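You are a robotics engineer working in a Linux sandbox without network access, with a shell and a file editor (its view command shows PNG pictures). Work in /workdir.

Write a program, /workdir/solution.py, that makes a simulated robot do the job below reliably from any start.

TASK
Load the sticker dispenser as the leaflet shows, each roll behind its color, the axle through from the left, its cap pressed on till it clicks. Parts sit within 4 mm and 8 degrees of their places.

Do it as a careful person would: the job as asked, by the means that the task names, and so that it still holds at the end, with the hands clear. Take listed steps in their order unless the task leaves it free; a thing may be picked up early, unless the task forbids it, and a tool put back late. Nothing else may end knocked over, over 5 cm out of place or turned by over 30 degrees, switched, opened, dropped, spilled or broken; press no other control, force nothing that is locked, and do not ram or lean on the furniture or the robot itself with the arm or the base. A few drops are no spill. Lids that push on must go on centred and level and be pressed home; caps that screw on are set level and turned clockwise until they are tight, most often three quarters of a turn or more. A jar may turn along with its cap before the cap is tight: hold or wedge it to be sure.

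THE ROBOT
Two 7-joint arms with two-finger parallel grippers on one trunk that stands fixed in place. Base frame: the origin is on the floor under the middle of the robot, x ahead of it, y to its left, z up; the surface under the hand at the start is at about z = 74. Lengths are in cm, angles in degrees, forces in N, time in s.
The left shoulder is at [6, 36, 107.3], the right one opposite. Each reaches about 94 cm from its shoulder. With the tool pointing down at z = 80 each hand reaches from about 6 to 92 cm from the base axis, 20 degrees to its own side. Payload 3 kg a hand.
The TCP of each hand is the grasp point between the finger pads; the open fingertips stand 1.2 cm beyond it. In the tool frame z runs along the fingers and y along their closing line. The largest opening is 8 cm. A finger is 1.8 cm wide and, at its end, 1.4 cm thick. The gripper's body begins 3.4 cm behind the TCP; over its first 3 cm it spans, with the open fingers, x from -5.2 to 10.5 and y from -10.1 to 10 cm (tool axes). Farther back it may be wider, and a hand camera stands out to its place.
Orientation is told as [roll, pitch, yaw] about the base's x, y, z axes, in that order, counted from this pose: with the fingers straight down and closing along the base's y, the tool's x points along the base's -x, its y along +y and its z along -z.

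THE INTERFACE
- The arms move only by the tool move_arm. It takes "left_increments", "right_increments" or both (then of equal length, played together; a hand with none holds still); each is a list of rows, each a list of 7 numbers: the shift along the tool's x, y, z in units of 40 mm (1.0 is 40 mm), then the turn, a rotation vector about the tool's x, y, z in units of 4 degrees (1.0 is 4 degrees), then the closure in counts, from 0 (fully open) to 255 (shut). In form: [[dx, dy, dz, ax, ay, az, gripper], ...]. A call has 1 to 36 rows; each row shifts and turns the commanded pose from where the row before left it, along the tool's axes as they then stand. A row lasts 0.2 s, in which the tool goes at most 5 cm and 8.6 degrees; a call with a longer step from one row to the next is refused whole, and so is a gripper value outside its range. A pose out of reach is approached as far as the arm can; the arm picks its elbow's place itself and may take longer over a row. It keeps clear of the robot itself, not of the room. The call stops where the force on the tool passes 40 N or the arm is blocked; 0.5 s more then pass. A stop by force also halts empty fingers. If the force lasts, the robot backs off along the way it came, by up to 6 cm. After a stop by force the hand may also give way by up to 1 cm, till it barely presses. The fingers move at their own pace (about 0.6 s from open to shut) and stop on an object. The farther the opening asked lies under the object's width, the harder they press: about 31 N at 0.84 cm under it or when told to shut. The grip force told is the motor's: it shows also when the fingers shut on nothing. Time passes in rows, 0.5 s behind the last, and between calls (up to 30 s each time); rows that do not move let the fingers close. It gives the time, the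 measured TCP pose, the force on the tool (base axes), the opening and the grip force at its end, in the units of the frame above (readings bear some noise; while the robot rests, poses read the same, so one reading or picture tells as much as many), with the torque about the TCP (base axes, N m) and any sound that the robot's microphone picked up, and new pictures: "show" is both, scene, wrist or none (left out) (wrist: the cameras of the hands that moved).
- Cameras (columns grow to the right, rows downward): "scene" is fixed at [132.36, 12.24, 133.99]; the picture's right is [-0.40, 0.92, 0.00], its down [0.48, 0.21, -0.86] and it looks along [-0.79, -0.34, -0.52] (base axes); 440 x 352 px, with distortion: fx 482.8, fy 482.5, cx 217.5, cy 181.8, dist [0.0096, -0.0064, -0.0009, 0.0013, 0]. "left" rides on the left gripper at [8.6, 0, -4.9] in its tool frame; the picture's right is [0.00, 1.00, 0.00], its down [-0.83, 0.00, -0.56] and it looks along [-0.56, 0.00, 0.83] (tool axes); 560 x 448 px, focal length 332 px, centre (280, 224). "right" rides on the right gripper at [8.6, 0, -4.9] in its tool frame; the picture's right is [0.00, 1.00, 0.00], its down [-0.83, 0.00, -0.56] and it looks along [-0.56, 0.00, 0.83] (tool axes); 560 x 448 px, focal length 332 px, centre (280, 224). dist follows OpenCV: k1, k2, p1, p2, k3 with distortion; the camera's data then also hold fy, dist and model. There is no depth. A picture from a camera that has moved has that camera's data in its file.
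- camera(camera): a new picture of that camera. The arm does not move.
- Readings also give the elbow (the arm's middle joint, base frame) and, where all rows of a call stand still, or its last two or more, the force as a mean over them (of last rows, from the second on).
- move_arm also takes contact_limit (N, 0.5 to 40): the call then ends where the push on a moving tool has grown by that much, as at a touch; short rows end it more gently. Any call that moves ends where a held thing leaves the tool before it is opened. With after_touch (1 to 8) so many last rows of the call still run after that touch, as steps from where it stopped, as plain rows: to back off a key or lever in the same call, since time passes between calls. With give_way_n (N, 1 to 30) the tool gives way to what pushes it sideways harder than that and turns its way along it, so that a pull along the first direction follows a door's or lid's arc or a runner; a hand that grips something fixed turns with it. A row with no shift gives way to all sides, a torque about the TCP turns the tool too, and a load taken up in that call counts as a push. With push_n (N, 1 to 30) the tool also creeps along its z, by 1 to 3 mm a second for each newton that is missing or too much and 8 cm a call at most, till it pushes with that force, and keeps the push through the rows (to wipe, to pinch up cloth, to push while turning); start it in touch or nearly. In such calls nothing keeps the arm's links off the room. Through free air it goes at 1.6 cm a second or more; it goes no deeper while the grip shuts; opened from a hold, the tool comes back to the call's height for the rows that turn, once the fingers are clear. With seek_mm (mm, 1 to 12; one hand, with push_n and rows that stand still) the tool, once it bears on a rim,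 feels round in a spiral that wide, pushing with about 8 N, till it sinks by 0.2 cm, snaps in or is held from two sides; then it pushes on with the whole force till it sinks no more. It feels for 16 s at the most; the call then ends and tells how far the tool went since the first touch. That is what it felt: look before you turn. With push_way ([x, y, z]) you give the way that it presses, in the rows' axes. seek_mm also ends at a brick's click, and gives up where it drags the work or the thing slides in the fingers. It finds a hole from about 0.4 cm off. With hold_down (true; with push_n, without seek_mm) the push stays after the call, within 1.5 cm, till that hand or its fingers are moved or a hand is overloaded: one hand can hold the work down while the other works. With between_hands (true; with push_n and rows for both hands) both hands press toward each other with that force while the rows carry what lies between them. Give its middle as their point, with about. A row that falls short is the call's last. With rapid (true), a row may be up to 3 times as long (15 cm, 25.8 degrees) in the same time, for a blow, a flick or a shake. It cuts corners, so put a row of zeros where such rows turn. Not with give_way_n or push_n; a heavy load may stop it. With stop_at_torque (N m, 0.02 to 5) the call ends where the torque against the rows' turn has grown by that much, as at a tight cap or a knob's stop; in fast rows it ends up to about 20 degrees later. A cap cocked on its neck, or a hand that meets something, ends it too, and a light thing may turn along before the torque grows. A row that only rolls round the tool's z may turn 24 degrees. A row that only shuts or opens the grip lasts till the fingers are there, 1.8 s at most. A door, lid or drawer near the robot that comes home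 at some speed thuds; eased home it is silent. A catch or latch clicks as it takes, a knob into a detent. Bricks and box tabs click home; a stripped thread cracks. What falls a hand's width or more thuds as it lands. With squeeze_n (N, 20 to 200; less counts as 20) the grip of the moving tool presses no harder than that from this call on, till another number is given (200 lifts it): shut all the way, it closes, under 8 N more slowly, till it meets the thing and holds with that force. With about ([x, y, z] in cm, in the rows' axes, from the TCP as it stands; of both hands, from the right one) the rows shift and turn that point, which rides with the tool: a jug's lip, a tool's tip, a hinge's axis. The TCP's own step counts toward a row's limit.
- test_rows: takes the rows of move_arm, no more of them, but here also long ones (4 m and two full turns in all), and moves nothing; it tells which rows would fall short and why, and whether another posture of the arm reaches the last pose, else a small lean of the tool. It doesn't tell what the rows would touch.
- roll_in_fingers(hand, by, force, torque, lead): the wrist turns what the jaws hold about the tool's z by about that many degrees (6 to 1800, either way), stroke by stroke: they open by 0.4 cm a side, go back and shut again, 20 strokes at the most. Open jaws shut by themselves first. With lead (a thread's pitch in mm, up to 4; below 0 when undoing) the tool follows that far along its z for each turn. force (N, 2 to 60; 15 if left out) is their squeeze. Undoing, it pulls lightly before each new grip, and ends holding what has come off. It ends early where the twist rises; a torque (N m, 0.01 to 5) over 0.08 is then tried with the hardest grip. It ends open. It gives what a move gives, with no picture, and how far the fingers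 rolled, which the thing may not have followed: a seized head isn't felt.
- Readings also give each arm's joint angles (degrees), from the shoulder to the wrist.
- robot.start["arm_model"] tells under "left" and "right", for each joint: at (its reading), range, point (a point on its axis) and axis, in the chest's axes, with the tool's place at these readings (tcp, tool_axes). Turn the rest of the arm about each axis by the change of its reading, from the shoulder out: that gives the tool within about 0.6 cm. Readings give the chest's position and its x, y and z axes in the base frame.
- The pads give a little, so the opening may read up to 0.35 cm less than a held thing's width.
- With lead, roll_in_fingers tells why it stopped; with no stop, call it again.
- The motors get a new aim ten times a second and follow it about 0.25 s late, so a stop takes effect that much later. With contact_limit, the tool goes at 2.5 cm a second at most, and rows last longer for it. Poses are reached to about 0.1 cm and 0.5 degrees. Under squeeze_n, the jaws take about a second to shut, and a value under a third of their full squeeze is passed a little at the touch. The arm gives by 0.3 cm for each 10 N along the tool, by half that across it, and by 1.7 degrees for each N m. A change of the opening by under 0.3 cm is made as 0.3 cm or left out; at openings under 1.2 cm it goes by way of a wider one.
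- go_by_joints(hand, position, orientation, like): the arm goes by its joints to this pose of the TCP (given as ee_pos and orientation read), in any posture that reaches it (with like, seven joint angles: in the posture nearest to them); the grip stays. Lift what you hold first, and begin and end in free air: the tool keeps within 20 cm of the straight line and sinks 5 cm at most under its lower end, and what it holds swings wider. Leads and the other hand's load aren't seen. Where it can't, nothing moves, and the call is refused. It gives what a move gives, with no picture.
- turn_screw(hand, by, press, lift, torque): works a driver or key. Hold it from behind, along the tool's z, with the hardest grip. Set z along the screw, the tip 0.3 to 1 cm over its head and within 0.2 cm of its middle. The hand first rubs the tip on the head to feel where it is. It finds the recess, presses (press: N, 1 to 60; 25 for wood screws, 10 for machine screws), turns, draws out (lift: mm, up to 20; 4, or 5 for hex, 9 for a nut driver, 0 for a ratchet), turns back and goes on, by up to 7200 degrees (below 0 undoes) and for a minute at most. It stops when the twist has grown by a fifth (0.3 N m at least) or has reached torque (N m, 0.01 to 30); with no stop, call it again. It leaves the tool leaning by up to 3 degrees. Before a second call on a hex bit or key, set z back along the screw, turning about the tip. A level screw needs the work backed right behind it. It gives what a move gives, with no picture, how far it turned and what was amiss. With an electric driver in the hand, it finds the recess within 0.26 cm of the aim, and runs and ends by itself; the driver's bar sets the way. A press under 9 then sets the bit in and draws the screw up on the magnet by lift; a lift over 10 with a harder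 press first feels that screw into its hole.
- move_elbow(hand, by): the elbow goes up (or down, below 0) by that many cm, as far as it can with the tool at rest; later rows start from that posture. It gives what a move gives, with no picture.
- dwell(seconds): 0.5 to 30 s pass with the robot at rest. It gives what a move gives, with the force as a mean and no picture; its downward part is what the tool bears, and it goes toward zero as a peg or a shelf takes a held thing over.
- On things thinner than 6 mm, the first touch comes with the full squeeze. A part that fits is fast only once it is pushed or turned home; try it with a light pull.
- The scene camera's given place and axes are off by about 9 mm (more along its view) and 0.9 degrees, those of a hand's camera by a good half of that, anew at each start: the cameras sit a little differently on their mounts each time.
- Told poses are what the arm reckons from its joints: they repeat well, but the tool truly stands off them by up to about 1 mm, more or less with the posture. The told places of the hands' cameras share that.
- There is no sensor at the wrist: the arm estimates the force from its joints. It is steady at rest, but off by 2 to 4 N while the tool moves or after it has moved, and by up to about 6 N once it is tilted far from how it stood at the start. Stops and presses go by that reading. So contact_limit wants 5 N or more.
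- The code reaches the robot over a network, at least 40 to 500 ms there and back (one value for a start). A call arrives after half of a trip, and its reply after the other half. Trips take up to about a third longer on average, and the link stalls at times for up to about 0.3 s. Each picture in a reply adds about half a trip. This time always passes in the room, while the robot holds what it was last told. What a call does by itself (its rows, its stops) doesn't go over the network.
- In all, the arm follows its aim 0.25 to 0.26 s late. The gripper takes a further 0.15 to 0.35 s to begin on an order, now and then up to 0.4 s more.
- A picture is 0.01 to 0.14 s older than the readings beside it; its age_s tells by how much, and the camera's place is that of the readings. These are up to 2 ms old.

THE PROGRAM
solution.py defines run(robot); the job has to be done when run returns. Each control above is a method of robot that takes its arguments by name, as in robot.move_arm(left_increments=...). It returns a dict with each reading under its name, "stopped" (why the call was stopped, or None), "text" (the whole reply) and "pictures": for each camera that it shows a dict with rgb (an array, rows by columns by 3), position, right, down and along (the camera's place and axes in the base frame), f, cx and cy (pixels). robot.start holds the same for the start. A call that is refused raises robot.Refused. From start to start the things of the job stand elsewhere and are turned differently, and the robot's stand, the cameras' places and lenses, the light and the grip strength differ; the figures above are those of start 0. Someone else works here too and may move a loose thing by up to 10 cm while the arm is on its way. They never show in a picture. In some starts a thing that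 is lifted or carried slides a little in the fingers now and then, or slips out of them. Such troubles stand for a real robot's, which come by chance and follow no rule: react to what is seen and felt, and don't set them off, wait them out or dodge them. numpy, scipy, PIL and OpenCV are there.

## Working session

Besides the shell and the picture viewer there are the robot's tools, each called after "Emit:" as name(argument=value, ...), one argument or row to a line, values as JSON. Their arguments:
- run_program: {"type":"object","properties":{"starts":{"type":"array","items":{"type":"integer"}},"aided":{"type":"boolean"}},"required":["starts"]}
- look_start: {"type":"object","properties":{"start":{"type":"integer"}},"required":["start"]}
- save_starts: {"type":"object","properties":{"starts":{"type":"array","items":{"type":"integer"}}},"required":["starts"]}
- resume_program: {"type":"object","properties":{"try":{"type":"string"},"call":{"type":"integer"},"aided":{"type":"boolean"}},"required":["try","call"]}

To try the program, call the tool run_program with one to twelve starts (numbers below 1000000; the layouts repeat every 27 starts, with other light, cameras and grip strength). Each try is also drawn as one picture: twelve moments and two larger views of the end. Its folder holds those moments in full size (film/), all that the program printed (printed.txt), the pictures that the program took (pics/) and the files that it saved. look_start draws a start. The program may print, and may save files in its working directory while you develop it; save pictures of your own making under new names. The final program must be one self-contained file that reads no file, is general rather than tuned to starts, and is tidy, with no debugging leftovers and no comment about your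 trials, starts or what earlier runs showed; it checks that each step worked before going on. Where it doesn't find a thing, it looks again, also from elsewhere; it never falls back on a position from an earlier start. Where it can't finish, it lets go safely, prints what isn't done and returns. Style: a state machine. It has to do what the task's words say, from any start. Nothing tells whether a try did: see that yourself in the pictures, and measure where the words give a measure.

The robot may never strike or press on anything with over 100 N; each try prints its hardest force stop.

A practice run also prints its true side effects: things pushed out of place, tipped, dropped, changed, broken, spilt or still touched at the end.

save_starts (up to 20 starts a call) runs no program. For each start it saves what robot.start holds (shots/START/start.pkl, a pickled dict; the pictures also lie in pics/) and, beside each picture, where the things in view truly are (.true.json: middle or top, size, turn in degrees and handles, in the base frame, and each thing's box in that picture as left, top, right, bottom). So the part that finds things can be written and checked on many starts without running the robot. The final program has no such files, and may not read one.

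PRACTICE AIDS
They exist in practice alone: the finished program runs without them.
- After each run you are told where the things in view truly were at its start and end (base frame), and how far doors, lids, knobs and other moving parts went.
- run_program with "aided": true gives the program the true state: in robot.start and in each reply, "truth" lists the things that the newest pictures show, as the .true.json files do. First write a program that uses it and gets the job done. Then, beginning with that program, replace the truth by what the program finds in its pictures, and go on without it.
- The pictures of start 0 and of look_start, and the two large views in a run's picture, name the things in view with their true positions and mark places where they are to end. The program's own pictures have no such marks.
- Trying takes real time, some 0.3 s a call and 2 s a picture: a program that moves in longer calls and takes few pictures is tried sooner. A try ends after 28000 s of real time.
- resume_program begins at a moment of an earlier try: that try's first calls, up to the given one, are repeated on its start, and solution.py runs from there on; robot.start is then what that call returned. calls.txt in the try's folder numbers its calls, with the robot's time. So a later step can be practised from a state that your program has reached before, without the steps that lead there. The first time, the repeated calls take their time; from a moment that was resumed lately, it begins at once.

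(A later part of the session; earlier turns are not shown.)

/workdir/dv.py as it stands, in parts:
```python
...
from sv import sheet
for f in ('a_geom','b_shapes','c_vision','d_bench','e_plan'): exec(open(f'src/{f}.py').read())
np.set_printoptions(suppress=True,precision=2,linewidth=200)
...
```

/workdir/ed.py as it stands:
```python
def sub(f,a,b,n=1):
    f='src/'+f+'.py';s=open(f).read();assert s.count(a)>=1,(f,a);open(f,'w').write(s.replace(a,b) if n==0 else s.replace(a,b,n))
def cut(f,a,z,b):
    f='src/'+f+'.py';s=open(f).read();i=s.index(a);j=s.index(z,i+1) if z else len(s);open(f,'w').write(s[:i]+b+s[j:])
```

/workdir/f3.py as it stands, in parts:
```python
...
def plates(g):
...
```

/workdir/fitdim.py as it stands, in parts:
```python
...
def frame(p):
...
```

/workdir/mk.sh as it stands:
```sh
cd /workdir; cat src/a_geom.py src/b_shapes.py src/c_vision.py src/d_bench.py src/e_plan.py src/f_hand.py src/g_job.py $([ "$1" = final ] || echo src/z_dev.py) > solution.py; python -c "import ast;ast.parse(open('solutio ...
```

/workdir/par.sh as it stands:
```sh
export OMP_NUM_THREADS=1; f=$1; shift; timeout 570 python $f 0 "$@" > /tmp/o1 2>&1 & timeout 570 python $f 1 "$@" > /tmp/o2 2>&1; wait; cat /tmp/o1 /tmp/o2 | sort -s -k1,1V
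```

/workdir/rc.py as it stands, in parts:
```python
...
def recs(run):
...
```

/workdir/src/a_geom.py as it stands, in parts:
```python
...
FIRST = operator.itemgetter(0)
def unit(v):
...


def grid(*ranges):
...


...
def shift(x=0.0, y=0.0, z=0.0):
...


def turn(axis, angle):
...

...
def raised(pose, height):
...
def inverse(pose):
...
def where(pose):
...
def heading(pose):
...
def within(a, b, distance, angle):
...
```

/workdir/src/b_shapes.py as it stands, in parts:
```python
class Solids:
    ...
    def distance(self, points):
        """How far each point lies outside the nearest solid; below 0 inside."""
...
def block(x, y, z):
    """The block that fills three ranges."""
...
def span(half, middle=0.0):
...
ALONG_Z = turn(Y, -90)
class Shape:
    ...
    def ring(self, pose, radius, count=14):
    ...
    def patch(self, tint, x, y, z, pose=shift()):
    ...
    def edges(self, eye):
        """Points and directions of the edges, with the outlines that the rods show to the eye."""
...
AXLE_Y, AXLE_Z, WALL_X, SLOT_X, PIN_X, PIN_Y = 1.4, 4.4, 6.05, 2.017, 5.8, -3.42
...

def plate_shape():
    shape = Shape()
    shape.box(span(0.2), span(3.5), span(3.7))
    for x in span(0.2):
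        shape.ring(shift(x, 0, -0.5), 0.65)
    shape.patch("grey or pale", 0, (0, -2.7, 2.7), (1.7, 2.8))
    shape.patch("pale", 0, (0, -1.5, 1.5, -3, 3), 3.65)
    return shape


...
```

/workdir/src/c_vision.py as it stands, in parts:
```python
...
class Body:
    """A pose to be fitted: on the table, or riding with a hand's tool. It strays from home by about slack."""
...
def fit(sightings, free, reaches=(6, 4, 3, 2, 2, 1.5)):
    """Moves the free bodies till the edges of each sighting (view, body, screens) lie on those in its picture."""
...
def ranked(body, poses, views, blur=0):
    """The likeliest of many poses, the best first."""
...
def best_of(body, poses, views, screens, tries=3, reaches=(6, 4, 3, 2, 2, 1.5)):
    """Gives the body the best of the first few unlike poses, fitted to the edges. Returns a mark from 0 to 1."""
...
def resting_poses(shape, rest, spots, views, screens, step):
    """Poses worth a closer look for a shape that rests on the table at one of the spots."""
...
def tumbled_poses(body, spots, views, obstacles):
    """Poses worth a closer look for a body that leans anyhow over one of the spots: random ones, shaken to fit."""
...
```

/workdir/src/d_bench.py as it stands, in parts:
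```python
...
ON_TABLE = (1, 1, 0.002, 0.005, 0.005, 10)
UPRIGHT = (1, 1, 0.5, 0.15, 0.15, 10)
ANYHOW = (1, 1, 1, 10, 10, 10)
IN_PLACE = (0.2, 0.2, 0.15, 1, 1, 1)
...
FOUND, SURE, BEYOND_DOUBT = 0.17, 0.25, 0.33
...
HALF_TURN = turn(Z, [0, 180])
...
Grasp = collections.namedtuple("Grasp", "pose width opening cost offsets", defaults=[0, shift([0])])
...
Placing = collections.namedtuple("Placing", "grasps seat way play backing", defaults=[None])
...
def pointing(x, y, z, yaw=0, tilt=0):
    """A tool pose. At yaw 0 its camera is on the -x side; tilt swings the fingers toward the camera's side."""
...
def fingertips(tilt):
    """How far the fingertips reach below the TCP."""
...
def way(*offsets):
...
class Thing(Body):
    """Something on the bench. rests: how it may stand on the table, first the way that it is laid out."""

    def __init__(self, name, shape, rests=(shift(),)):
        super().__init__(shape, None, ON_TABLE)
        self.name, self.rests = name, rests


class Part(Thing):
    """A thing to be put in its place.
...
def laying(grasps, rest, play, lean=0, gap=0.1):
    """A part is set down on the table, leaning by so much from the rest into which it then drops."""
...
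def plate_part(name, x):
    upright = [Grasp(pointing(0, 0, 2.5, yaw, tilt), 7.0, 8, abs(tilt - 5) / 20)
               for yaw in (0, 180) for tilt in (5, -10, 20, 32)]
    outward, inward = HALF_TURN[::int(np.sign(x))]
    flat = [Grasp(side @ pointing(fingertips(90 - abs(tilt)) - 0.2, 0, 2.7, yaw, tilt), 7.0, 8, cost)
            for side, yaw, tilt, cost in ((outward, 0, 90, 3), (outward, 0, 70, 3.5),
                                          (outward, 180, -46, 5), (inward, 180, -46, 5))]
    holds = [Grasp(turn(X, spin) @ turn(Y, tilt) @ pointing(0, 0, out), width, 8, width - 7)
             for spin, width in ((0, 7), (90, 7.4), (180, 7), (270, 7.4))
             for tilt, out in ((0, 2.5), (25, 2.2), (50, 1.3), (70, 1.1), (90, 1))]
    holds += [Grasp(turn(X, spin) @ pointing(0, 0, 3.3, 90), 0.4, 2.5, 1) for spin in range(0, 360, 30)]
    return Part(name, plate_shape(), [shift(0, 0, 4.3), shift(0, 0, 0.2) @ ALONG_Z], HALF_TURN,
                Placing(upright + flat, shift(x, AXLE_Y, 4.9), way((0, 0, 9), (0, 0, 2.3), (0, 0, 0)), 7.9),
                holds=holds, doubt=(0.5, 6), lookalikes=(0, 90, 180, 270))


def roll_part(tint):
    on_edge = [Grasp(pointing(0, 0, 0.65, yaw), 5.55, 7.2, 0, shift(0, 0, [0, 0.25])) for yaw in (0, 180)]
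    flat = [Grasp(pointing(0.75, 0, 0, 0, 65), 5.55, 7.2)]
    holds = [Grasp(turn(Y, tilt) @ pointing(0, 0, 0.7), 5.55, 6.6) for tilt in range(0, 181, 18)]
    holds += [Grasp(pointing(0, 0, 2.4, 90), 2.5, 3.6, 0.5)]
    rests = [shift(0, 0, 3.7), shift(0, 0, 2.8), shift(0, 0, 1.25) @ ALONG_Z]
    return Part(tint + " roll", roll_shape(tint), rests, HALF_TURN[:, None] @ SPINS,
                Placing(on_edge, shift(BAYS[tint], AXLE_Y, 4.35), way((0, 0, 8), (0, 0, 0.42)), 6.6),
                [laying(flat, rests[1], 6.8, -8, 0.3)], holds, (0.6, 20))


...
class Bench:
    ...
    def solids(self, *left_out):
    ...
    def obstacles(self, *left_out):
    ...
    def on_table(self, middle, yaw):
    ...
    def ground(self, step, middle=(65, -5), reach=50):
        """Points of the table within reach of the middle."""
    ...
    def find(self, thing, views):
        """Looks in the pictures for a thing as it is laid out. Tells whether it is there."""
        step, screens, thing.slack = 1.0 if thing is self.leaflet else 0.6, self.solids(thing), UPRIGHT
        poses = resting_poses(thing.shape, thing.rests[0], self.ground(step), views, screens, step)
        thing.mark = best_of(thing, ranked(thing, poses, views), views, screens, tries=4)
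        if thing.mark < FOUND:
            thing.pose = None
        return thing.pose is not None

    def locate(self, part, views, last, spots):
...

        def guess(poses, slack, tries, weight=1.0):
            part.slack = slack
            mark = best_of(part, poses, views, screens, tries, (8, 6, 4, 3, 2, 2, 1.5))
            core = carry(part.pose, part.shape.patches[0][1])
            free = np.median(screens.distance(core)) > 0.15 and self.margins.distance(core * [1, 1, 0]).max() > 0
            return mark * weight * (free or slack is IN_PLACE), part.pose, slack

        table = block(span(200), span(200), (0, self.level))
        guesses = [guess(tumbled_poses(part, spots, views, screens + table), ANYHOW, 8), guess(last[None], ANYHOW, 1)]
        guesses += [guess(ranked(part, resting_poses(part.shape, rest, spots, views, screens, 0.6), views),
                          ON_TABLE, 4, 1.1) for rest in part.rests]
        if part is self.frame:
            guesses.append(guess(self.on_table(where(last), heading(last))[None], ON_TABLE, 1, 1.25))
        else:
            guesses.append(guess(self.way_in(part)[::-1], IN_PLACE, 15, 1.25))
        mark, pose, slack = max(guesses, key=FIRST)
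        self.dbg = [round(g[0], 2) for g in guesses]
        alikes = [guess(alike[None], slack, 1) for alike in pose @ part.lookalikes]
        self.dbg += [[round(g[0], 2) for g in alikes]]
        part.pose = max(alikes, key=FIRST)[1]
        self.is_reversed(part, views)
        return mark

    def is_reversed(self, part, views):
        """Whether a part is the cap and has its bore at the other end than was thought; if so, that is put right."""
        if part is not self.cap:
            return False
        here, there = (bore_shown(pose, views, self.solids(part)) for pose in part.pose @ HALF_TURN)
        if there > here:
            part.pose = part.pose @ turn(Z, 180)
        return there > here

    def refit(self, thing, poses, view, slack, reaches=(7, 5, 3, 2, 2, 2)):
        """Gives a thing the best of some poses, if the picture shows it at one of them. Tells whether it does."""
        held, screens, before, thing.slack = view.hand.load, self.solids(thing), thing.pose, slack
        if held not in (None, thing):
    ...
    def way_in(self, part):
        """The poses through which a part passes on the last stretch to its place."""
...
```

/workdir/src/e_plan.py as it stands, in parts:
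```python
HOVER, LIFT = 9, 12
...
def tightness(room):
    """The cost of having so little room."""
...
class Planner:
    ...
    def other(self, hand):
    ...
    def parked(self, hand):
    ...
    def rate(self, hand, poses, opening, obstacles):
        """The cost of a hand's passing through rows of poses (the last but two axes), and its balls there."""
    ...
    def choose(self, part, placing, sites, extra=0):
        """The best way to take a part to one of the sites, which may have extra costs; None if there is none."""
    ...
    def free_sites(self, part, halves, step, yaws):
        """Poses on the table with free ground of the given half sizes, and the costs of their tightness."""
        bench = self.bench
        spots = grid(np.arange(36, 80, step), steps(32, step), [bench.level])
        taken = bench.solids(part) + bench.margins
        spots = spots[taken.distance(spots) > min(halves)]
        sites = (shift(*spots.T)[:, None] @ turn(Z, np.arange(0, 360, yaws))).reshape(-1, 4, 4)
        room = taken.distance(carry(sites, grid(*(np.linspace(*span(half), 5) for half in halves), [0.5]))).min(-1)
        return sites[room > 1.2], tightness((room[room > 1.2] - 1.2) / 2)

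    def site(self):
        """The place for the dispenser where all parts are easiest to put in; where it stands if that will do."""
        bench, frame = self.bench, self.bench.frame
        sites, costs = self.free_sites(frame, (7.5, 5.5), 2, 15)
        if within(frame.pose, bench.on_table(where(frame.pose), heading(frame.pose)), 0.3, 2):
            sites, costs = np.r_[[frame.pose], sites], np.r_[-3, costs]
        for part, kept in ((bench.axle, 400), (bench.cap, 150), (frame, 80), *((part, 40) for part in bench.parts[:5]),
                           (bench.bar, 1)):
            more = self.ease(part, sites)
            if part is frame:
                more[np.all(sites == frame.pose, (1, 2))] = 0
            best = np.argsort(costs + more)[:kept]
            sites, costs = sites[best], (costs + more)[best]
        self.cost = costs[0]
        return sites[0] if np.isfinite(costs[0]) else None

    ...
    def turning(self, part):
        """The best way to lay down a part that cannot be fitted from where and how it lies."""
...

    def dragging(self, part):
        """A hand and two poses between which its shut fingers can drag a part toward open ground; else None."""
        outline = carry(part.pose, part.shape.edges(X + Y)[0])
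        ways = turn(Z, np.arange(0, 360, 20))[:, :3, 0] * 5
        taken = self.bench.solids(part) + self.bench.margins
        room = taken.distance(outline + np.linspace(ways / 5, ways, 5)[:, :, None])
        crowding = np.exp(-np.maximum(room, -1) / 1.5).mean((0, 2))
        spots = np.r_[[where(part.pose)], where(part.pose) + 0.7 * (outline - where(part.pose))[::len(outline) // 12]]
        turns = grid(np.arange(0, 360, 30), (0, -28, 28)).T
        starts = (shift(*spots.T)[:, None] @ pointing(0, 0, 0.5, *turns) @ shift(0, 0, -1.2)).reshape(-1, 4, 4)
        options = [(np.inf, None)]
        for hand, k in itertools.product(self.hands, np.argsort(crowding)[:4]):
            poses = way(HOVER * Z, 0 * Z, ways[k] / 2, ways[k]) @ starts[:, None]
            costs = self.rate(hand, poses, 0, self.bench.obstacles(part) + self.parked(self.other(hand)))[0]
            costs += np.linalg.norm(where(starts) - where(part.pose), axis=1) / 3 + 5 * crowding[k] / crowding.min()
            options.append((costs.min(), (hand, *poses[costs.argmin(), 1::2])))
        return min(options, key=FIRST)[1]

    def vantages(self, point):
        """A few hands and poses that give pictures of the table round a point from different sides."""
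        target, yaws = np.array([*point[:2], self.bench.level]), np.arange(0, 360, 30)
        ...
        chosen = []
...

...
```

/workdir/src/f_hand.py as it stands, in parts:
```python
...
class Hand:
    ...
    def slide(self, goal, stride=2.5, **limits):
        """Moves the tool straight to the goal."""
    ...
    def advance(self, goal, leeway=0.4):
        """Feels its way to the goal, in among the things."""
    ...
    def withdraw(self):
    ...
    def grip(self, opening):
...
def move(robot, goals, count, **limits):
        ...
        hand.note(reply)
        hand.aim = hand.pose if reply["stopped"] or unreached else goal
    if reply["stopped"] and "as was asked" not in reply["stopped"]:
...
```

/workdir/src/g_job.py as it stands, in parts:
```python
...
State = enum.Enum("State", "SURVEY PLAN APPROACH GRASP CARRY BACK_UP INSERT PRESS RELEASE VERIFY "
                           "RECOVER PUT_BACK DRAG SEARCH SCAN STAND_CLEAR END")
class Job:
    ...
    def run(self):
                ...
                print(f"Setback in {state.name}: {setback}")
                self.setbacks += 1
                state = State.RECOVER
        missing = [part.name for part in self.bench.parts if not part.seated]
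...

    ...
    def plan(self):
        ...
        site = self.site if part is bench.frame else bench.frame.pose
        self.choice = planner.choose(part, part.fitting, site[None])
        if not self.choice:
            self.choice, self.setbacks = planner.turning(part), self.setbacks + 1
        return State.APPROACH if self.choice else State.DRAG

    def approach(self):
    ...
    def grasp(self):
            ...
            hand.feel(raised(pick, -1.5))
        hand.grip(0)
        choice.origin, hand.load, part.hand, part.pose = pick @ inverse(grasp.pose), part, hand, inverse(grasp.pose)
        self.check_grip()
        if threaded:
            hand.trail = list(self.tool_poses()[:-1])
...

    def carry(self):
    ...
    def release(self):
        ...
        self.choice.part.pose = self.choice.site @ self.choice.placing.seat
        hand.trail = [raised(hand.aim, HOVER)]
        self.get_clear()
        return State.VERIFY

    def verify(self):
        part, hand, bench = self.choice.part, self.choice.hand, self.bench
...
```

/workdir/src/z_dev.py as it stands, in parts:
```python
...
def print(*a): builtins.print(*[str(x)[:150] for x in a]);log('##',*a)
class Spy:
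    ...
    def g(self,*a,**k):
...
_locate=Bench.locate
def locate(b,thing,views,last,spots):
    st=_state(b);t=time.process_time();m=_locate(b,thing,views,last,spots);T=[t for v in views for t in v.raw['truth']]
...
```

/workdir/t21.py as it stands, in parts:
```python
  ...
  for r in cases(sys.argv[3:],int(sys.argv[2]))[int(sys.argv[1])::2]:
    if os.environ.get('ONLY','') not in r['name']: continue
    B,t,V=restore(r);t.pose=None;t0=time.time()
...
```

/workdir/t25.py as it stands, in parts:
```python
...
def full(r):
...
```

```bash
cd /workdir && cat > /tmp/e.py <<'E'
from ed import *
sub('b_shapes','shape.ring(shift(x, 0, -0.5), 0.65)','shape.ring(shift(x, 0, -0.5), 0.72, 18)')
cut('d_bench','    outward, inward = HALF_TURN','def roll_part','''    flat = [Grasp(pointing(fingertips(90 - abs(tilt)) - 0.2, 0, 2.5, yaw, tilt), 7.0, 8, cost)
            for yaw, tilt, cost in ((180, -46, 0), (0, 70, 0.5), (0, 88, 1))]
    holds = [Grasp(turn(X, spin) @ shift(0, 0, along) @ turn(Y, tilt) @ pointing(0, 0, out), width, 8, width - 7)
             for spin, width in ((0, 7), (90, 7.4), (180, 7), (270, 7.4))
             for along, tilt, out in ((0, 0, 2.5), (0, 25, 2.2), (0, 50, 1.7), (0, 70, 1.35), (0, 90, 1), (2.6, 90, 1))]
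    holds += [Grasp(turn(X, spin) @ pointing(0, 0, 3.3, 90), 0.4, 2.5, 1) for spin in range(0, 360, 30)]
    rests = [shift(0, 0, 4.3), shift(0, 0, 3.7), shift(0, 0, 0.2) @ ALONG_Z]
    return Part(name, plate_shape(), rests, HALF_TURN,
                Placing(upright, shift(x, AXLE_Y, 4.9), way((0, 0, 9), (0, 0, 2.3), (0, 0, 0)), 7.9),
                [laying(flat, rests[1], 8)], holds, (0.5, 6), (0, 90, 180, 270))


''')
cut('d_bench','        def guess(poses, slack','    def is_reversed','''        def guess(poses, slack, tries, weight=1.0):
            part.slack = slack
            mark = best_of(part, poses, views, screens, tries, (8, 6, 4, 3, 2, 2, 1.5))
            core = carry(part.pose, part.shape.patches[0][1])
            free = np.median(screens.distance(core)) > 0.15 and self.margins.distance(core * [1, 1, 0]).max() > 0
            return mark * weight * (free or slack is IN_PLACE), part.pose

        table = block(span(200), span(200), (0, self.level))
        guesses = [guess(tumbled_poses(part, spots, views, screens + table), ANYHOW, 8), guess(last[None], ANYHOW, 1)]
        guesses += [guess(ranked(part, resting_poses(part.shape, rest, spots, views, screens, 0.6), views),
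                          ON_TABLE, 4, 1.1) for rest in part.rests]
        if part is self.frame:
            guesses.append(guess(self.on_table(where(last), heading(last))[None], ON_TABLE, 1, 1.25))
        else:
            guesses.append(guess(self.way_in(part)[::-1], IN_PLACE, 15, 1.25))
        mark, pose = max(guesses, key=FIRST)
        self.dbg = [round(g[0], 2) for g in guesses]
        alikes = [Body(part.shape, alike, ANYHOW) for alike in pose @ part.lookalikes]
        for alike in alikes:
            fit([(view, alike, screens) for view in views], [alike], (4, 3, 2, 2, 1.5))
        self.dbg += [[round(g.support, 2) for g in alikes]]
        part.pose = self.at_rest(part, max(alikes, key=operator.attrgetter("support")).pose)
        self.is_reversed(part, views)
        return mark

    def at_rest(self, part, pose):
        """A part's pose, set square on the table if it is nearly so."""
        for rest, alike, lookalike in itertools.product(part.rests, part.likeness, part.lookalikes):
            rest = rest @ alike @ lookalike
            resting = self.on_table(where(pose), heading(pose @ inverse(rest))) @ rest
            if within(pose, resting, 0.3, 2.5):
                return resting
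        return pose

''')
cut('e_plan','    def dragging','    def vantages','''    def dragging(self, part):
        """A hand and two poses between which its shut fingers can drag a part toward open ground; else None."""
        bench, middle, outline = self.bench, where(part.pose), carry(part.pose, part.shape.edges(X + Y)[0])
        ways = where(turn(Z, np.arange(0, 360, 20))[:, None] @ shift([3, 6, 9])).reshape(-1, 3)
        taken, footprint = bench.solids(part) + bench.margins, outline * [1, 1, 0] + (bench.level + 0.3) * Z
        bumps = np.maximum(0.1 - taken.distance(outline + np.linspace(ways / 8, ways, 8)[:, :, None]), 0).max((0, 2))
        crowding = bumps + 3 * np.exp(-taken.distance(footprint + ways[:, None]).min(-1) / 2)
        spots = np.r_[[middle], middle + 0.6 * (outline - middle)[::len(outline) // 12]]
        turns = grid(np.arange(0, 360, 30), (0, -28, 28)).T
        starts = (shift(*spots.T)[:, None] @ pointing(0, 0, 0.5, *turns) @ shift(0, 0, -1.2)).reshape(-1, 4, 4)
        options = [(np.inf, None)]
        for hand, k in itertools.product(self.hands, np.argsort(crowding)[:8]):
            poses = way(HOVER * Z, 0 * Z, ways[k] / 2, ways[k]) @ starts[:, None]
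            costs = self.rate(hand, poses, 0, bench.obstacles(part) + self.parked(self.other(hand)))[0]
            costs += np.linalg.norm(where(starts) - middle, axis=1) / 2 + 5 * crowding[k]
            costs += 10 * np.maximum(0, starts[:, :3, 2] @ unit(ways[k]))
            options.append((costs.min(), (hand, *poses[costs.argmin(), 1::2])))
        return min(options, key=FIRST)[1]

''')
cut('g_job','''        self.setbacks += 1
        hand.grip(0)''','''        hand.trail = [raised(hand.aim, HOVER)]
        hand.withdraw()
        return State.SEARCH

    def search''','''        hand.grip(0)
        hand.advance(raised(start, -1.5), np.inf)
        hand.slide(shift(*where(end) - where(start)) @ hand.aim, 0.3, push_n=8, push_way=(-start[2, :3]).tolist())
''')
sub('f_hand','hand.pose if reply["stopped"] or unreached else goal','hand.pose if reply["stopped"] or unreached or "push_n" in limits else goal')
sub('g_job','''        self.choice = planner.choose(part, part.fitting, site[None])
''','''        self.choice = planner.choose(part, part.fitting, site[None])
        if not self.choice and part is bench.plates[0]:
            part.pose, bench.plates[1].pose = bench.plates[1].pose, part.pose
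            self.choice = planner.choose(part, part.fitting, site[None])
''')
E
PYTHONPATH=. python /tmp/e.py; ONLY=plate sh par.sh t21.py 1 023 028 | cut -c1-135
```

```text
023_142:5 left plate 4 16 4s 0.61 [0.61, 0.03, 0.15, 0.19, 0.22, 0.17, [0.69, 0.4, 0.63, 0.41]] e0.1 [ 0.98 -0.    0.19]
023_142:9 left plate 4 16 4s 0.72 [0.67, 0.61, 0.14, 0.12, 0.72, 0.09, [0.79, 0.45, 0.68, 0.43]] e0.1 [1. 0. 0.]
023_142:11 left plate 4 16 4s 0.70 [0.67, 0.03, 0.15, 0.0, 0.7, 0.09, [0.8, 0.42, 0.69, 0.43]] e0.1 [1. 0. 0.]
023_142:13 left plate 4 16 4s 0.71 [0.67, 0.03, 0.0, 0.0, 0.71, 0.09, [0.8, 0.46, 0.69, 0.45]] e0.1 [1. 0. 0.]
023_142:19 left plate 4 16 4s 0.58 [0.58, 0.06, 0.2, 0.17, 0.0, 0.16, [0.62, 0.4, 0.57, 0.37]] e0.2 [ 1.   -0.01 -0.  ]
023_148:3 left plate 4 16 4s 0.68 [0.68, 0.04, 0.26, 0.27, 0.57, 0.09, [0.72, 0.4, 0.65, 0.41]] e0.1 [ 1.   -0.01  0.09]
023_149:8 right plate 4 16 7s 0.30 [0.3, 0.11, 0.03, 0.02, 0.07, 0.13, [0.44, 0.38, 0.4, 0.42]] e9.7 [-0.25 -0.79 -0.56]
023_149:9 right plate 6 50 8s 0.44 [0.44, 0.3, 0.32, 0.3, 0.05, 0.12, [0.5, 0.45, 0.47, 0.48]] e20.8 [-0.31  0.73  0.62]
023_149:10 right plate 3 16 5s 0.31 [0.31, 0.06, 0.29, 0.06, 0.09, 0.18, [0.41, 0.4, 0.39, 0.38]] e16.1 [-0.22  0.97  0.09]
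028_161:3 left plate 4 16 5s 0.57 [0.57, 0.03, 0.13, 0.18, 0.23, 0.09, [0.64, 0.48, 0.67, 0.47]] e0.1 [ 0.89 -0.43  0.17]
028_161:4 left plate 4 16 5s 0.61 [0.61, 0.17, 0.14, 0.17, 0.31, 0.09, [0.68, 0.41, 0.61, 0.43]] e0.1 [-1.    0.04  0.07]
028_161:5 left plate 4 16 4s 0.65 [0.65, 0.2, 0.16, 0.15, 0.49, 0.12, [0.74, 0.49, 0.66, 0.48]] e0.1 [ 1.   -0.06 -0.05]
028_161:6 left plate 4 16 5s 0.74 [0.68, 0.29, 0.14, 0.11, 0.74, 0.09, [0.77, 0.49, 0.66, 0.49]] e0.0 [1. 0. 0.]
028_161:7 left plate 4 16 5s 0.76 [0.7, 0.05, 0.12, 0.13, 0.76, 0.17, [0.79, 0.47, 0.67, 0.48]] e0.1 [1. 0. 0.]
028_161:9 left plate 2 16 2s 0.68 [0.63, 0.55, 0.15, 0.15, 0.68, 0.0, [0.74, 0.61, 0.64, 0.44]] e0.1 [1. 0. 0.]
028_161:10 left plate 2 16 3s 0.76 [0.69, 0.03, 0.19, 0.19, 0.76, 0.0, [0.8, 0.52, 0.68, 0.52]] e0.0 [1. 0. 0.]
028_162:3 left plate 4 16 4s 0.68 [0.62, 0.02, 0.32, 0.68, 0.09, 0.16, [0.75, 0.53, 0.67, 0.53]] e0.1 [0. 0. 1.]
028_162:5 left plate 4 16 4s 0.15 [0.0, 0.02, 0.13, 0.15, 0.05, 0.12, [0.28, 0.3, 0.27, 0.29]] e10.7 [0.   1.   0.07]
028_162:6 left plate 6 50 6s 0.34 [0.34, 0.01, 0.23, 0.27, 0.0, 0.09, [0.42, 0.4, 0.4, 0.4]] e24.1 [-0.27  0.04  0.96]
028_162:7 left plate 3 16 3s 0.12 [0.0, 0.12, 0.0, 0.0, 0.0, 0.07, [0.24, 0.24, 0.24, 0.23]] e23.2 [-0.41  0.65 -0.64]
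028_163:1 left plate 4 16 4s 0.73 [0.7, 0.03, 0.09, 0.11, 0.73, 0.12, [0.78, 0.43, 0.68, 0.43]] e0.1 [1. 0. 0.]
028_163:4 left plate 4 16 4s 0.71 [0.66, 0.64, 0.15, 0.17, 0.71, 0.13, [0.8, 0.44, 0.7, 0.45]] e0.1 [1. 0. 0.]
028_163:11 right plate 3 16 4s 0.63 [0.63, 0.03, 0.19, 0.2, 0.42, 0.13, [0.69, 0.48, 0.62, 0.49]] e0.1 [0.97 0.1  0.22]
028_163:13 right plate 4 16 4s 0.71 [0.69, 0.61, 0.07, 0.08, 0.71, 0.17, [0.77, 0.42, 0.67, 0.42]] e0.1 [1. 0. 0.]
028_164:3 left plate 4 16 4s 0.69 [0.69, 0.02, 0.16, 0.12, 0.38, 0.16, [0.76, 0.57, 0.69, 0.56]] e0.1 [-0.93  0.   -0.36]
028_164:4 left plate 6 50 6s 0.64 [0.64, 0.02, 0.33, 0.36, 0.44, 0.18, [0.71, 0.58, 0.66, 0.6]] e0.2 [-0.93  0.01 -0.36]
028_164:5 left plate 3 16 4s 0.38 [0.33, 0.26, 0.38, 0.38, 0.07, 0.13, [0.51, 0.51, 0.52, 0.51]] e21.9 [ 0.  0. -1.]
028_165:3 left plate 4 16 5s 0.74 [0.69, 0.08, 0.74, 0.37, 0.07, 0.1, [0.78, 0.57, 0.69, 0.57]] e0.1 [0. 0. 1.]
028_165:5 left plate 4 16 4s 0.72 [0.72, 0.05, 0.52, 0.33, 0.08, 0.1, [0.8, 0.58, 0.71, 0.58]] e0.1 [0.08 0.   1.  ]
028_165:12 right plate 4 16 4s 0.73 [0.68, 0.03, 0.73, 0.38, 0.05, 0.18, [0.8, 0.57, 0.7, 0.58]] e0.1 [0. 0. 1.]
028_166:5 left plate 4 16 5s 0.71 [0.48, 0.04, 0.71, 0.42, 0.12, 0.21, [0.81, 0.61, 0.72, 0.59]] e0.1 [0. 0. 1.]
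028_166:12 right plate 4 16 4s 0.74 [0.74, 0.03, 0.16, 0.15, 0.55, 0.23, [0.79, 0.52, 0.7, 0.53]] e0.2 [-1.   -0.01 -0.07]
028_166:14 right plate 4 16 4s 0.79 [0.74, 0.07, 0.13, 0.13, 0.79, 0.2, [0.81, 0.51, 0.72, 0.51]] e0.1 [1. 0. 0.]
028_166:20 right plate 4 16 4s 0.82 [0.76, 0.64, 0.12, 0.11, 0.82, 0.24, [0.81, 0.49, 0.73, 0.5]] e0.1 [1. 0. 0.]
028_167:3 left plate 4 16 4s 0.64 [0.61, 0.02, 0.3, 0.64, 0.09, 0.0, [0.72, 0.46, 0.65, 0.46]] e0.1 [0. 0. 1.]
028_167:10 right plate 2 16 2s 0.58 [0.54, 0.05, 0.58, 0.31, 0.1, 0.0, [0.68, 0.49, 0.59, 0.48]] e0.1 [0. 0. 1.]
028_168:3 left plate 4 16 4s 0.72 [0.72, 0.04, 0.2, 0.14, 0.41, 0.16, [0.8, 0.52, 0.71, 0.5]] e0.2 [-0.94  0.01  0.34]
028_168:4 left plate 6 50 6s 0.66 [0.66, 0.04, 0.26, 0.3, 0.46, 0.08, [0.73, 0.47, 0.66, 0.49]] e0.1 [-0.93 -0.    0.36]
028_168:6 left plate 4 16 4s 0.67 [0.67, 0.29, 0.2, 0.16, 0.52, 0.28, [0.77, 0.54, 0.67, 0.54]] e0.1 [ 1.   -0.01  0.09]
028_168:7 left plate 4 16 4s 0.74 [0.74, 0.65, 0.19, 0.18, 0.65, 0.26, [0.81, 0.51, 0.72, 0.49]] e0.2 [1. 0. 0.]
028_168:8 left plate 4 16 4s 0.72 [0.72, 0.12, 0.14, 0.13, 0.62, 0.22, [0.82, 0.5, 0.73, 0.53]] e0.1 [-1. -0.  0.]
028_168:9 left plate 4 16 4s 0.72 [0.72, 0.09, 0.17, 0.19, 0.63, 0.15, [0.83, 0.5, 0.75, 0.54]] e0.1 [-1. -0.  0.]
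028_168:10 left plate 4 16 4s 0.73 [0.73, 0.02, 0.15, 0.13, 0.67, 0.1, [0.82, 0.5, 0.74, 0.49]] e0.2 [-1. -0.  0.]
```

```bash
cd /workdir && sed -i "s/if os.environ.get('ONLY','') not in r\['name'\]: continue/if not re.search(os.environ.get('ONLY',''),r['name']): continue/; 1a import re" t21.py && ONLY='roll|cap|bar|axle|frame' sh par.sh t21.py 1 020 022 023 025 | sed -E 's/\[.*\]\] //' | awk '{printf "%s | ", $0} NR%2==0{print ""}' | sed 's/  */ /g'
```

```text
020_107:43 cap 4 14 3s 0.43 e0.2 [ 0.22 -0.95 -0.23] | 020_107:50 cap 4 14 3s 0.45 e0.1 [0. 0. 1.] | 
020_113:44 cap 4 14 4s 0.43 e0.2 [ 0.12 0.15 -0.98] | 020_131:28 red roll 4 14 4s 0.59 e0.1 [0. 0. 1.] | 
020_132:1 frame 4 14 8s 0.72 e0.2 [0. 0. 1.] | 020_133:16 green roll 3 14 4s 0.61 e0.0 [0. 0. 1.] | 
020_133:43 cap 4 14 4s 0.72 e0.1 [-1. -0. 0.] | 020_133:54 cap 4 14 3s 0.68 e0.1 [0. 0. 1.] | 
020_133:61 cap 4 14 3s 0.67 e0.0 [0. 0. 1.] | 020_133:68 cap 4 14 3s 0.67 e0.1 [0. 0. 1.] | 
022_140:18 yellow roll 4 16 4s 0.63 e0.1 [0. 0. 1.] | 022_140:32 axle 4 16 5s 0.62 e0.0 [0.1 0.24 0.96] | 
022_140:46 guide bar 4 16 4s 0.51 e0.1 [-0.55 0. 0.83] | 022_140:52 frame 4 16 9s 0.11 e5.4 [0. 0. 1.] | 
022_140:53 frame 6 50 13s 0.12 e3.1 [-0.04 0.01 1. ] | 022_141:23 red roll 4 16 4s 0.54 e0.1 [ 0.92 -0.24 -0.31] | 
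022_141:26 red roll 6 50 5s 0.59 e0.0 [-0.92 -0.17 -0.35] | 022_142:1 frame 4 16 9s 0.59 e0.1 [0. 0. 1.] | 
022_142:18 yellow roll 4 16 4s 0.66 e0.0 [-0.87 -0.5 0.04] | 022_142:24 yellow roll 4 16 5s 0.62 e0.0 [-0.98 0.17 -0.07] | 
022_142:26 yellow roll 4 16 4s 0.59 e0.1 [-0.98 0.16 0.09] | 022_142:33 yellow roll 4 16 5s 0.66 e0.1 [-0.87 0.38 -0.32] | 
022_143:15 green roll 4 16 5s 0.54 e0.1 [0. 0. 1.] | 022_143:35 axle 4 16 5s 0.59 e0.2 [ 0.04 -0. 1. ] | 
022_143:36 axle 6 50 7s 0.58 e0.2 [0.07 0. 1. ] | 022_143:37 axle 2 16 2s 0.44 e0.6 [ 0.06 -0. 1. ] | 
022_145:23 red roll 4 16 4s 0.54 e0.1 [ 0. -0.26 -0.97] | 022_145:24 red roll 3 16 3s 0.54 e0.1 [0. 0. 1.] | 
022_145:31 axle 4 16 5s 0.41 e0.1 [ 0.64 -0.76 0.13] | 022_145:32 axle 3 16 3s 0.29 e7.5 [-0.02 0. 1. ] | 
022_145:33 axle 6 50 6s 0.59 e0.1 [ 0.64 -0.52 -0.57] | 023_140:18 yellow roll 4 16 4s 0.68 e0.1 [0. 0. 1.] | 
023_140:32 axle 4 16 4s 0.62 e0.1 [ 0.1 -0.4 0.91] | 023_140:38 axle 4 16 4s 0.75 e0.1 [-0.04 0.78 -0.62] | 
023_140:44 axle 4 16 4s 0.67 e0.1 [-0.04 -0.12 0.99] | 023_140:51 axle 4 16 5s 0.58 e0.0 [-0. 0. 1.] | 
023_140:63 guide bar 4 16 4s 0.55 e0.0 [-0.54 -0.84 0. ] | 023_141:1 frame 4 16 7s 0.70 e0.1 [0. 0. 1.] | 
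023_141:25 red roll 4 16 4s 0.53 e0.0 [-0.91 -0.26 -0.32] | 023_142:1 frame 4 16 8s 0.63 e0.1 [0. 0. 1.] | 
023_142:3 frame 4 16 7s 0.62 e0.1 [0. 0. 1.] | 023_145:23 red roll 4 16 4s 0.56 e0.1 [ 0.92 0.09 -0.38] | 
023_145:25 red roll 4 16 4s 0.55 e0.1 [0. 0. 1.] | 023_145:32 axle 4 16 5s 0.61 e0.1 [-0.05 0. 1. ] | 
023_146:13 green roll 4 16 4s 0.54 e0.1 [-0.12 0.03 0.99] | 023_146:30 axle 4 16 5s 0.68 e0.1 [-0.19 -0.03 -0.98] | 
023_146:37 cap 4 16 3s 0.61 e0.1 [ 0.07 -0.2 -0.98] | 023_146:43 guide bar 4 16 4s 0.20 e101.6 [-0. 0.23 0.97] | 
023_146:44 guide bar 6 50 5s 0.53 e137.6 [-0.21 0.77 0.6 ] | 023_147:23 red roll 4 16 5s 0.55 e0.1 [-0.99 -0.06 -0.11] | 
023_147:32 axle 4 16 5s 0.66 e0.2 [-0.07 0.99 0.14] | 023_147:47 guide bar 4 16 4s 0.76 e0.2 [0. 1. 0.] | 
023_147:50 guide bar 4 16 4s 0.72 e0.2 [0. 0. 1.] | 025_149:34 cap 4 16 5s 0.57 e0.1 [0. 0. 1.] | 
025_152:38 guide bar 4 16 4s 0.69 enan [0. 0. 1.] | 025_153:44 guide bar 4 16 3s 0.68 e0.0 [0. 0. 1.] | 
025_154:23 red roll 2 16 2s 0.56 e0.2 [-0.01 0.78 0.63] | 025_154:25 red roll 2 16 2s 0.56 e0.1 [ 0. 0. -1.] | 
025_155:29 axle 4 16 5s 0.56 e0.1 [0.02 0. 1. ] | 025_158:13 green roll 4 16 4s 0.60 e0.1 [0. 0. 1.] | 
025_158:34 axle 4 16 5s 0.61 e0.1 [-0.01 0. 1. ] | 025_158:42 cap 4 16 3s 0.53 e0.1 [0. 0. 1.] | 
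025_158:48 guide bar 4 16 4s 0.65 e0.1 [0. 0. 1.] | 025_159:32 cap 4 16 3s 0.55 e0.1 [ 0.03 -0.83 0.56] | 
```

```bash
cd /workdir && grep -n "BEYOND_DOUBT" src/*.py | cut -c1-150; cat t24.py | head -20; cat t8.py | head -30
```

```text
src/d_bench.py:10:FOUND, SURE, BEYOND_DOUBT = 0.17, 0.25, 0.33
src/d_bench.py:321:    return mark >= BEYOND_DOUBT
src/g_job.py:349:        if bench.locate(part, views, self.lost[part], bench.ground(0.6, spot, 16)) < BEYOND_DOUBT:
from rc import *
def cal(h,V):
    h.table_colour = np.median([view.colours[::4, ::4] for view in V], axis=(0, 1, 2))
    pads = Body(PADS, shift(), (0.5, 0.5, 0.5, 0.01, 0.01, 0.01), h)
    offsets = grid(steps(1.5, 0.08), steps(1.5, 0.08), steps(2.7, 0.15)) @ MOUNT[:3, :3].T
    m=best_of(pads, ranked(pads, shift(*offsets.T), V), V, Solids(), tries=1)
    return '%.2f c%.2f %s'%(m,colour_marks(pads,pads.pose,V),where(pads.pose)@MOUNT[:3,:3])
for i in (list(range(30))+list(range(200,220)))[int(sys.argv[1])::2]:
    s=pickle.load(open(f'/workdir/shots/{i}/start.pkl','rb'));o=[]
    for k in ('left','right'):
        h=H();o.append(cal(h,[View(h,s['pictures'][k],8)]))
    print(i,*o,flush=True)
from rc import *
import json,re
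def survey_views(i,gain=(1,1)):
    hs={'right':H(),'left':H()};out=[]
    if 100<=i<=126 :
        S=sv.shots(i);P=[(S[n][0],S[n][1]['pictures'][S[n][0]]) for n in NAMES]
    else:
        f='v/sv_%d.pkl'%i
        if not os.path.exists(f):
            d=sorted(glob.glob('runs/*_start%d'%i))[-1];J=[j for j in sorted(glob.glob(d+'/pics/*.json')) if '000_' not in j and 'true' not in j][:6]
            pickle.dump([(j.split('_')[-1][:-5],dict(json.load(open(j)),rgb=cv2.imread(j[:-4]+'png')[...,::-1])) for j in J],open(f,'wb'))
        P=pickle.load(open(f,'rb'))
    for s,p in P:
        g=gain[s=='left']
        if g>10: g=g/np.median([np.percentile(q['rgb'][...,1],70) for t,q in P if t==s])
        out.append(View(hs[s],dict(p,rgb=np.clip(p['rgb']*float(g),0,255).astype(np.uint8)),8))
    return hs,out
def survey(hs,V):
    B=Bench();mk=[]
    for h in hs.values(): calibrate_on_fingers(h,[v for v in V if v.hand is h])
    for t in B.things:
        if t is B.axle: B.lay_out(V)
        ok=B.find(t,V);mk.append(t.mark)
        if not ok: return B,mk
        if t is B.frame: calibrate(B,V,(10,8,6,4,3,2,2))
        if t is B.axle: B.add_cradle()
    calibrate(B,V,(3,2,2,1.5))
    return B,mk
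KEY=['frame','leaflet','green','yellow','red','plate0','plate1','axle','cap','bar']
if __name__=='__main__':
```

```bash
cd /workdir && cat > t32.py <<'E'
from t25 import *
A=[(a.split(':')[0],int(k)) for a in sys.argv[2:] for k in a.split(':')[1].split(',')]
for run,k in A[int(sys.argv[1])::2]:
    r=recs(run.replace('_','_start'))[k];B,t,V,hs,PL=full(r);t.pose=None
    B.locate(t,V,r.get('last',shift(*r['middle'][:2],80)),B.ground(.6,r['middle'],r['reach']));t0=time.time()
    c=PL.choose(t,t.fitting,B.frame.pose[None]) or PL.turning(t)
    if c: s='%s %s g%d -> %s %.0f'%(c.hand.side,'fit' if c.placing is t.fitting else [k for k,x in enumerate(t.turnings) if x is c.placing],[g is c.grasp for g in c.placing.grasps].index(True),where(c.site)[:2],heading(c.site))
    else:
        d=PL.dragging(t);s='NONE' if not d else 'drag %s at %s by %s z%s'%(d[0].side,where(d[1])-where(t.pose),(where(d[2])-where(d[1]))[:2],d[1][:3,2])
    print(r['id'],t.name,where(t.pose),s,'%.0fs'%(time.time()-t0),flush=True)
E
sh par.sh t32.py 028_161:3,4,5,6,7,9,10 028_163:1,4,11,13 028_164:3 028_166:12,14 028_168:5,6,7,8,9 023_142:5,9,19 023_148:3
```

```text
023_142:5 left plate [ 68.13 -12.58  77.19] left [0] g1 -> [69. -3.] 90 1s
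023_142:9 left plate [ 74.99 -26.96  74.33] right [0] g2 -> [69. -3.] 150 1s
023_142:19 left plate [ 54.09 -23.35  77.15] right [0] g1 -> [36. -6.] 60 1s
023_148:3 left plate [ 66.55 -10.99  74.52] drag right at [ 2.13 -1.21  1.55] by [ 6.89 -5.79] z[ 0.23  0.41 -0.88] 2s
028_161:3 left plate [67.56 14.43 76.4 ] drag right at [ 0.37 -2.16  2.49] by [-6.89  5.79] z[ 0.  0. -1.] 2s
028_161:4 left plate [66.   15.04 75.17] drag left at [1.26 1.39 1.32] by [-6.89  5.79] z[ 0.41  0.23 -0.88] 2s
028_161:5 left plate [63.45 16.74 74.55] drag left at [0.04 1.14 1.71] by [-3.   5.2] z[ 0.23 -0.41 -0.88] 2s
028_161:6 left plate [62.28 17.7  74.16] drag left at [-1.88  0.98  1.82] by [-1.56  8.86] z[ 0. -0. -1.] 2s
028_161:7 left plate [59.77 21.97 74.16] right [0] g1 -> [60. 24.] 180 1s
028_161:9 left plate [63.03 32.85 74.16] left [0] g0 -> [60. 30.] 0 1s
028_161:10 left plate [68.   32.83 74.16] left [0] g1 -> [60. 30.] -150 1s
028_163:1 left plate [ 82.25 -13.16  74.3 ] right [0] g0 -> [ 78. -12.] -120 1s
028_163:4 left plate [39.5   3.38 74.3 ] left [0] g0 -> [39.  3.] 90 2s
028_163:11 right plate [81.54  6.26 75.42] left [0] g0 -> [63.  6.] 90 1s
028_163:13 right plate [57.16  5.96 74.3 ] left [0] g1 -> [57.  6.] 90 1s
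028_164:3 left plate [ 77.16 -11.63  75.62] drag right at [-2.03  1.13  2.39] by [ 6.89 -5.79] z[ 0.  0. -1.] 1s
028_166:12 right plate [ 82.87 -24.89  74.65] right [] g0 -> [ 60. -33.] 0 1s
028_166:14 right plate [68.1  -8.79 74.23] right [0] g1 -> [ 66. -12.] 90 1s
028_168:5 left plate [69.27 -6.7  75.35] left [0] g2 -> [75. -3.] 90 1s
028_168:6 left plate [68.4  -6.1  74.42] drag right at [0.  0.  1.7] by [-2.82  1.03] z[-0. -0. -1.] 2s
028_168:7 left plate [67.52 -5.68 74.29] drag right at [0.  0.  1.7] by [-2.82  1.03] z[ 0. -0. -1.] 2s
028_168:8 left plate [62.79 -3.99 74.29] left [] g0 -> [ 63. -24.] 90 1s
028_168:9 left plate [57.89 -3.91 74.29] right [] g0 -> [ 60. -24.] 90 1s
```

```bash
cd /workdir && cat > /tmp/e.py <<'E'
from ed import *
sub('d_bench','0.17, 0.25, 0.33','0.17, 0.25, 0.39')
sub('d_bench','    return mark >= BEYOND_DOUBT','    return mark >= SURE')
cut('e_plan','        room = taken.distance(carry(sites, grid(*(np.linspace','    def site(self)','''        ground = carry(sites, grid(*(np.linspace(*span(half), 5) for half in halves), [0.5]))
        room, to_brink = taken.distance(ground).min(-1), bench.margins[:1].distance(ground).min(-1)
        costs = tightness((room - 1.2) / 2) + 3 * np.exp(-to_brink / 4)
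        return sites[np.isfinite(costs)], costs[np.isfinite(costs)]

''')
sub('e_plan','and the costs of their tightness."""','and their costs: the front edge is shunned."""')
E
PYTHONPATH=. python /tmp/e.py; sed -n '30,45p' t8.py; sh par.sh t24.py | awk '{print $2}' | sort -n | head -3; sh par.sh t8.py 1,1 100 103 106 109 112 115 118 121 124 161 164 168 | cut -c1-200; sh mk.sh
```

```text
if __name__=='__main__':
  gain=eval(sys.argv[2])
  for i in list(map(int,sys.argv[3:]))[int(sys.argv[1])::2]:
    t0=time.time();hs,V=survey_views(i,gain);T=tposes(100+(i-100)%27);B,mk=survey(hs,V)
    P={k:t.pose if t.pose is not None else shift() for k,t in zip(KEY,B.things)}
    if i>126: D=P['frame']@inverse(T['frame']);T={k:D@p for k,p in T.items()}
    if np.linalg.norm(where(P['plate0'])-where(T['plate0']))>3: T['plate0'],T['plate1']=T['plate1'],T['plate0']
    e=[np.linalg.norm((where(P[n])-where(T[n]))[:2]) for n in P]
    print(i,'mk',(100*np.array(mk)).astype(int),'err',(10*np.array(e)).round().astype(int),'lvl %.2f'%(B.level-74),*[h.table_colour for h in hs.values()],'%.0f'%(time.time()-t0),flush=True)
0.48
0.48
0.49
100 mk [49 60 47 56 50 62 29 52 58 59] err [  1   2   2   1   1   0 219   1   1   1] lvl 0.01 [ 0.11 -0.24 -0.56] [ 0.11 -0.26 -0.56] 5
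103 mk [44 55 49 53 48 66 63 53 56 62] err [0 3 1 0 1 0 1 2 1 0] lvl 0.06 [ 0.13 -0.22 -0.55] [ 0.14 -0.24 -0.48] 5
106 mk [40 61 45 49 50 63 67 49 55 63] err [1 2 1 1 1 1 1 4 1 1] lvl 0.04 [ 0.1  -0.21 -0.5 ] [ 0.11 -0.23 -0.51] 5
109 mk [39 56 50 54 51 61 58 52 61 63] err [1 2 1 1 1 0 0 2 1 1] lvl -0.07 [ 0.07 -0.17 -0.39] [ 0.11 -0.24 -0.36] 5
112 mk [51 55 47 56 55 38 33 58 53 40] err [  0   5   1   0   1 418 268   0   0  23] lvl 0.13 [ 0.09 -0.22 -0.51] [ 0.1  -0.2  -0.52] 4
115 mk [41 59 55 63 58 67 32 61 59 60] err [  1   1   1   1   1   1 422   2   1   1] lvl 0.11 [ 0.1  -0.25 -0.48] [ 0.11 -0.27 -0.51] 5
118 mk [33 49 49 50 46 61 56 46 51 64] err [0 4 1 0 0 1 1 3 1 0] lvl 0.03 [ 0.1  -0.23 -0.22] [ 0.1  -0.27 -0.37] 7
121 mk [40 58 49 54 51 64 61 56 52 64] err [0 1 0 0 0 1 1 0 0 1] lvl 0.01 [ 0.1  -0.26 -0.49] [ 0.12 -0.27 -0.38] 5
124 mk [39 52 42 55 45 65 64 44 57 59] err [1 3 1 0 0 1 1 2 1 1] lvl -0.01 [ 0.13 -0.22 -0.32] [ 0.11 -0.22 -0.46] 5
161 mk [38 64 46 55 48 59 59 54 58 62] err [  0  16   2   1   2 499  44   1   1   1] lvl -0.03 [ 0.13 -0.27 -0.24] [ 0.14 -0.26 -0.37] 5
164 mk [42 44 42 53 51 57 31 45 57 64] err [  0   4   1   1   1   1 306   2   1   1] lvl -0.10 [ 0.09 -0.23 -0.5 ] [ 0.13 -0.28 -0.48] 5
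168 mk [45 50 51 58 56 64 28 50 48 59] err [  0   4   0   1   0   0 419   2   0   0] lvl 0.05 [ 0.11 -0.21 -0.54] [ 0.1  -0.23 -0.49] 5
```

```bash
cd /workdir && cat > /tmp/e.py <<'E'
from ed import *
sub('b_shapes','def plate_shape():','def plate_shape(tint):')
sub('b_shapes','shape.patch("grey or pale", 0,','shape.patch(tint, 0,')
sub('d_bench','''    """Something on the bench. rests: how it may stand on the table, first the way that it is laid out."""
''','''    """Something on the bench.

    rests: how it may stand on the table, first the way that it is laid out. first_look: its shape as it is lit there.
    """
''')
sub('d_bench','self.name, self.rests = name, rests','self.name, self.rests, self.first_look = name, rests, shape')
sub('d_bench','    return Part(name, plate_shape(), rests, HALF_TURN,','    part = Part(name, plate_shape("grey or pale"), rests, HALF_TURN,')
sub('d_bench','''(0.5, 6), (0, 90, 180, 270))
''','''(0.5, 6), (0, 90, 180, 270))
    part.first_look = plate_shape("grey")
    return part
''')
cut('d_bench','        step, screens, thing.slack = 1.0','    def locate','''        step, screens = 1.0 if thing is self.leaflet else 0.6, self.solids(thing)
        body = Body(thing.first_look, None, UPRIGHT)
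        poses = resting_poses(body.shape, thing.rests[0], self.ground(step), views, screens, step)
        thing.mark = best_of(body, ranked(body, poses, views), views, screens, tries=4)
        thing.pose = thing.home = body.pose if thing.mark >= FOUND else None
        return thing.pose is not None

''')
E
PYTHONPATH=. python /tmp/e.py; sh par.sh t8.py 1,1 $(seq 100 126) $(seq 140 168) > /tmp/sv.txt; python - <<'E'
import re,numpy as np
M=[];E=[]
for l in open('/tmp/sv.txt'):
    a=re.findall(r'\[(.*?)\]',l)
    if len(a)<2: print(l);continue
    m=np.array(a[0].split(),int);e=np.array(a[1].split(),int)
    if len(m)<10 or np.delete(e,1).max()>9 or e[1]>25: print(l[:150])
    else: M.append(m);E.append(e)
print(len(M),np.min(M,0),np.max(E,0))
E
```

```text
Traceback (most recent call last):

Traceback (most recent call last):

TypeError: plate_shape() missing 1 required positional argument: 'tint'

TypeError: plate_shape() missing 1 required positional argument: 'tint'

  File "/workdir/t8.py", line 1, in <module>

  File "/workdir/rc.py", line 1, in <module>

  File "/workdir/dv.py", line 50, in <module>

  File "/workdir/t8.py", line 1, in <module>

  File "/workdir/rc.py", line 1, in <module>

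  File "/workdir/dv.py", line 50, in <module>

    SH={'frame':frame_shape(),'plate0':plate_shape(),'plate1':plate_shape(),'axle':axle_shape(),'cap':cap_shape(),'bar':bar_shape(),**{c:roll_shape(c) for c in BAYS}}

    SH={'frame':frame_shape(),'plate0':plate_shape(),'plate1':plate_shape(),'axle':axle_shape(),'cap':cap_shape(),'bar':bar_shape(),**{c:roll_shape(c) for c in BAYS}}

    from rc import *

    from dv import *

    from rc import *

    from dv import *

                                       ~~~~~~~~~~~^^

                                       ~~~~~~~~~~~^^
Traceback (most recent call last):
  File "<stdin>", line 9, in <module>
ValueError: zero-size array to reduction operation minimum which has no identity
```

```bash
cd /workdir && sed -i 's/plate_shape()/plate_shape("grey")/g' dv.py && cat > svall.sh <<'X'
sh par.sh t8.py ${1:-1,1} $(seq 100 126) $(seq 140 168) > /tmp/sv.txt; python - <<'E'
import re,numpy as np
M=[];E=[]
for l in open('/tmp/sv.txt'):
    a=re.findall(r'\[(.*?)\]',l)
    if len(a)<2: print(l.strip()[:100]);continue
    m=np.array(a[0].split(),int);e=np.array(a[1].split(),int)
    if len(m)<10 or np.delete(e,1).max()>9 or e[1]>25: print(l[:150])
    else: M.append(m);E.append(e)
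print(len(M),np.min(M,0),np.max(E,0))
E
X
sh svall.sh; sh mk.sh; grep -n "^DROPS" solution.py
```

```text
Traceback (most recent call last):
ValueError: need at least one array to concatenate
File "/workdir/t8.py", line 33, in <module>
File "/workdir/t8.py", line 20, in survey
File "<string>", line 320, in calibrate_on_fingers
for h in hs.values(): calibrate_on_fingers(h,[v for v in V if v.hand is h])
t0=time.time();hs,V=survey_views(i,gain);T=tposes(100+(i-100)%27);B,mk=survey(hs,V)
~~~~~~~~~~~~~~~~~~~~^^^^^^^^^^^^^^^^^^^^^^^^^^^^^^^^^
~~~~~~^^^^^^
48 [31 42 38 44 40 49 52 38 42 53] [ 2 16  3  3  3  2  2  4  3  4]
1865:DROPS={'left plate':1,'right plate':1};STOP='green roll'
```

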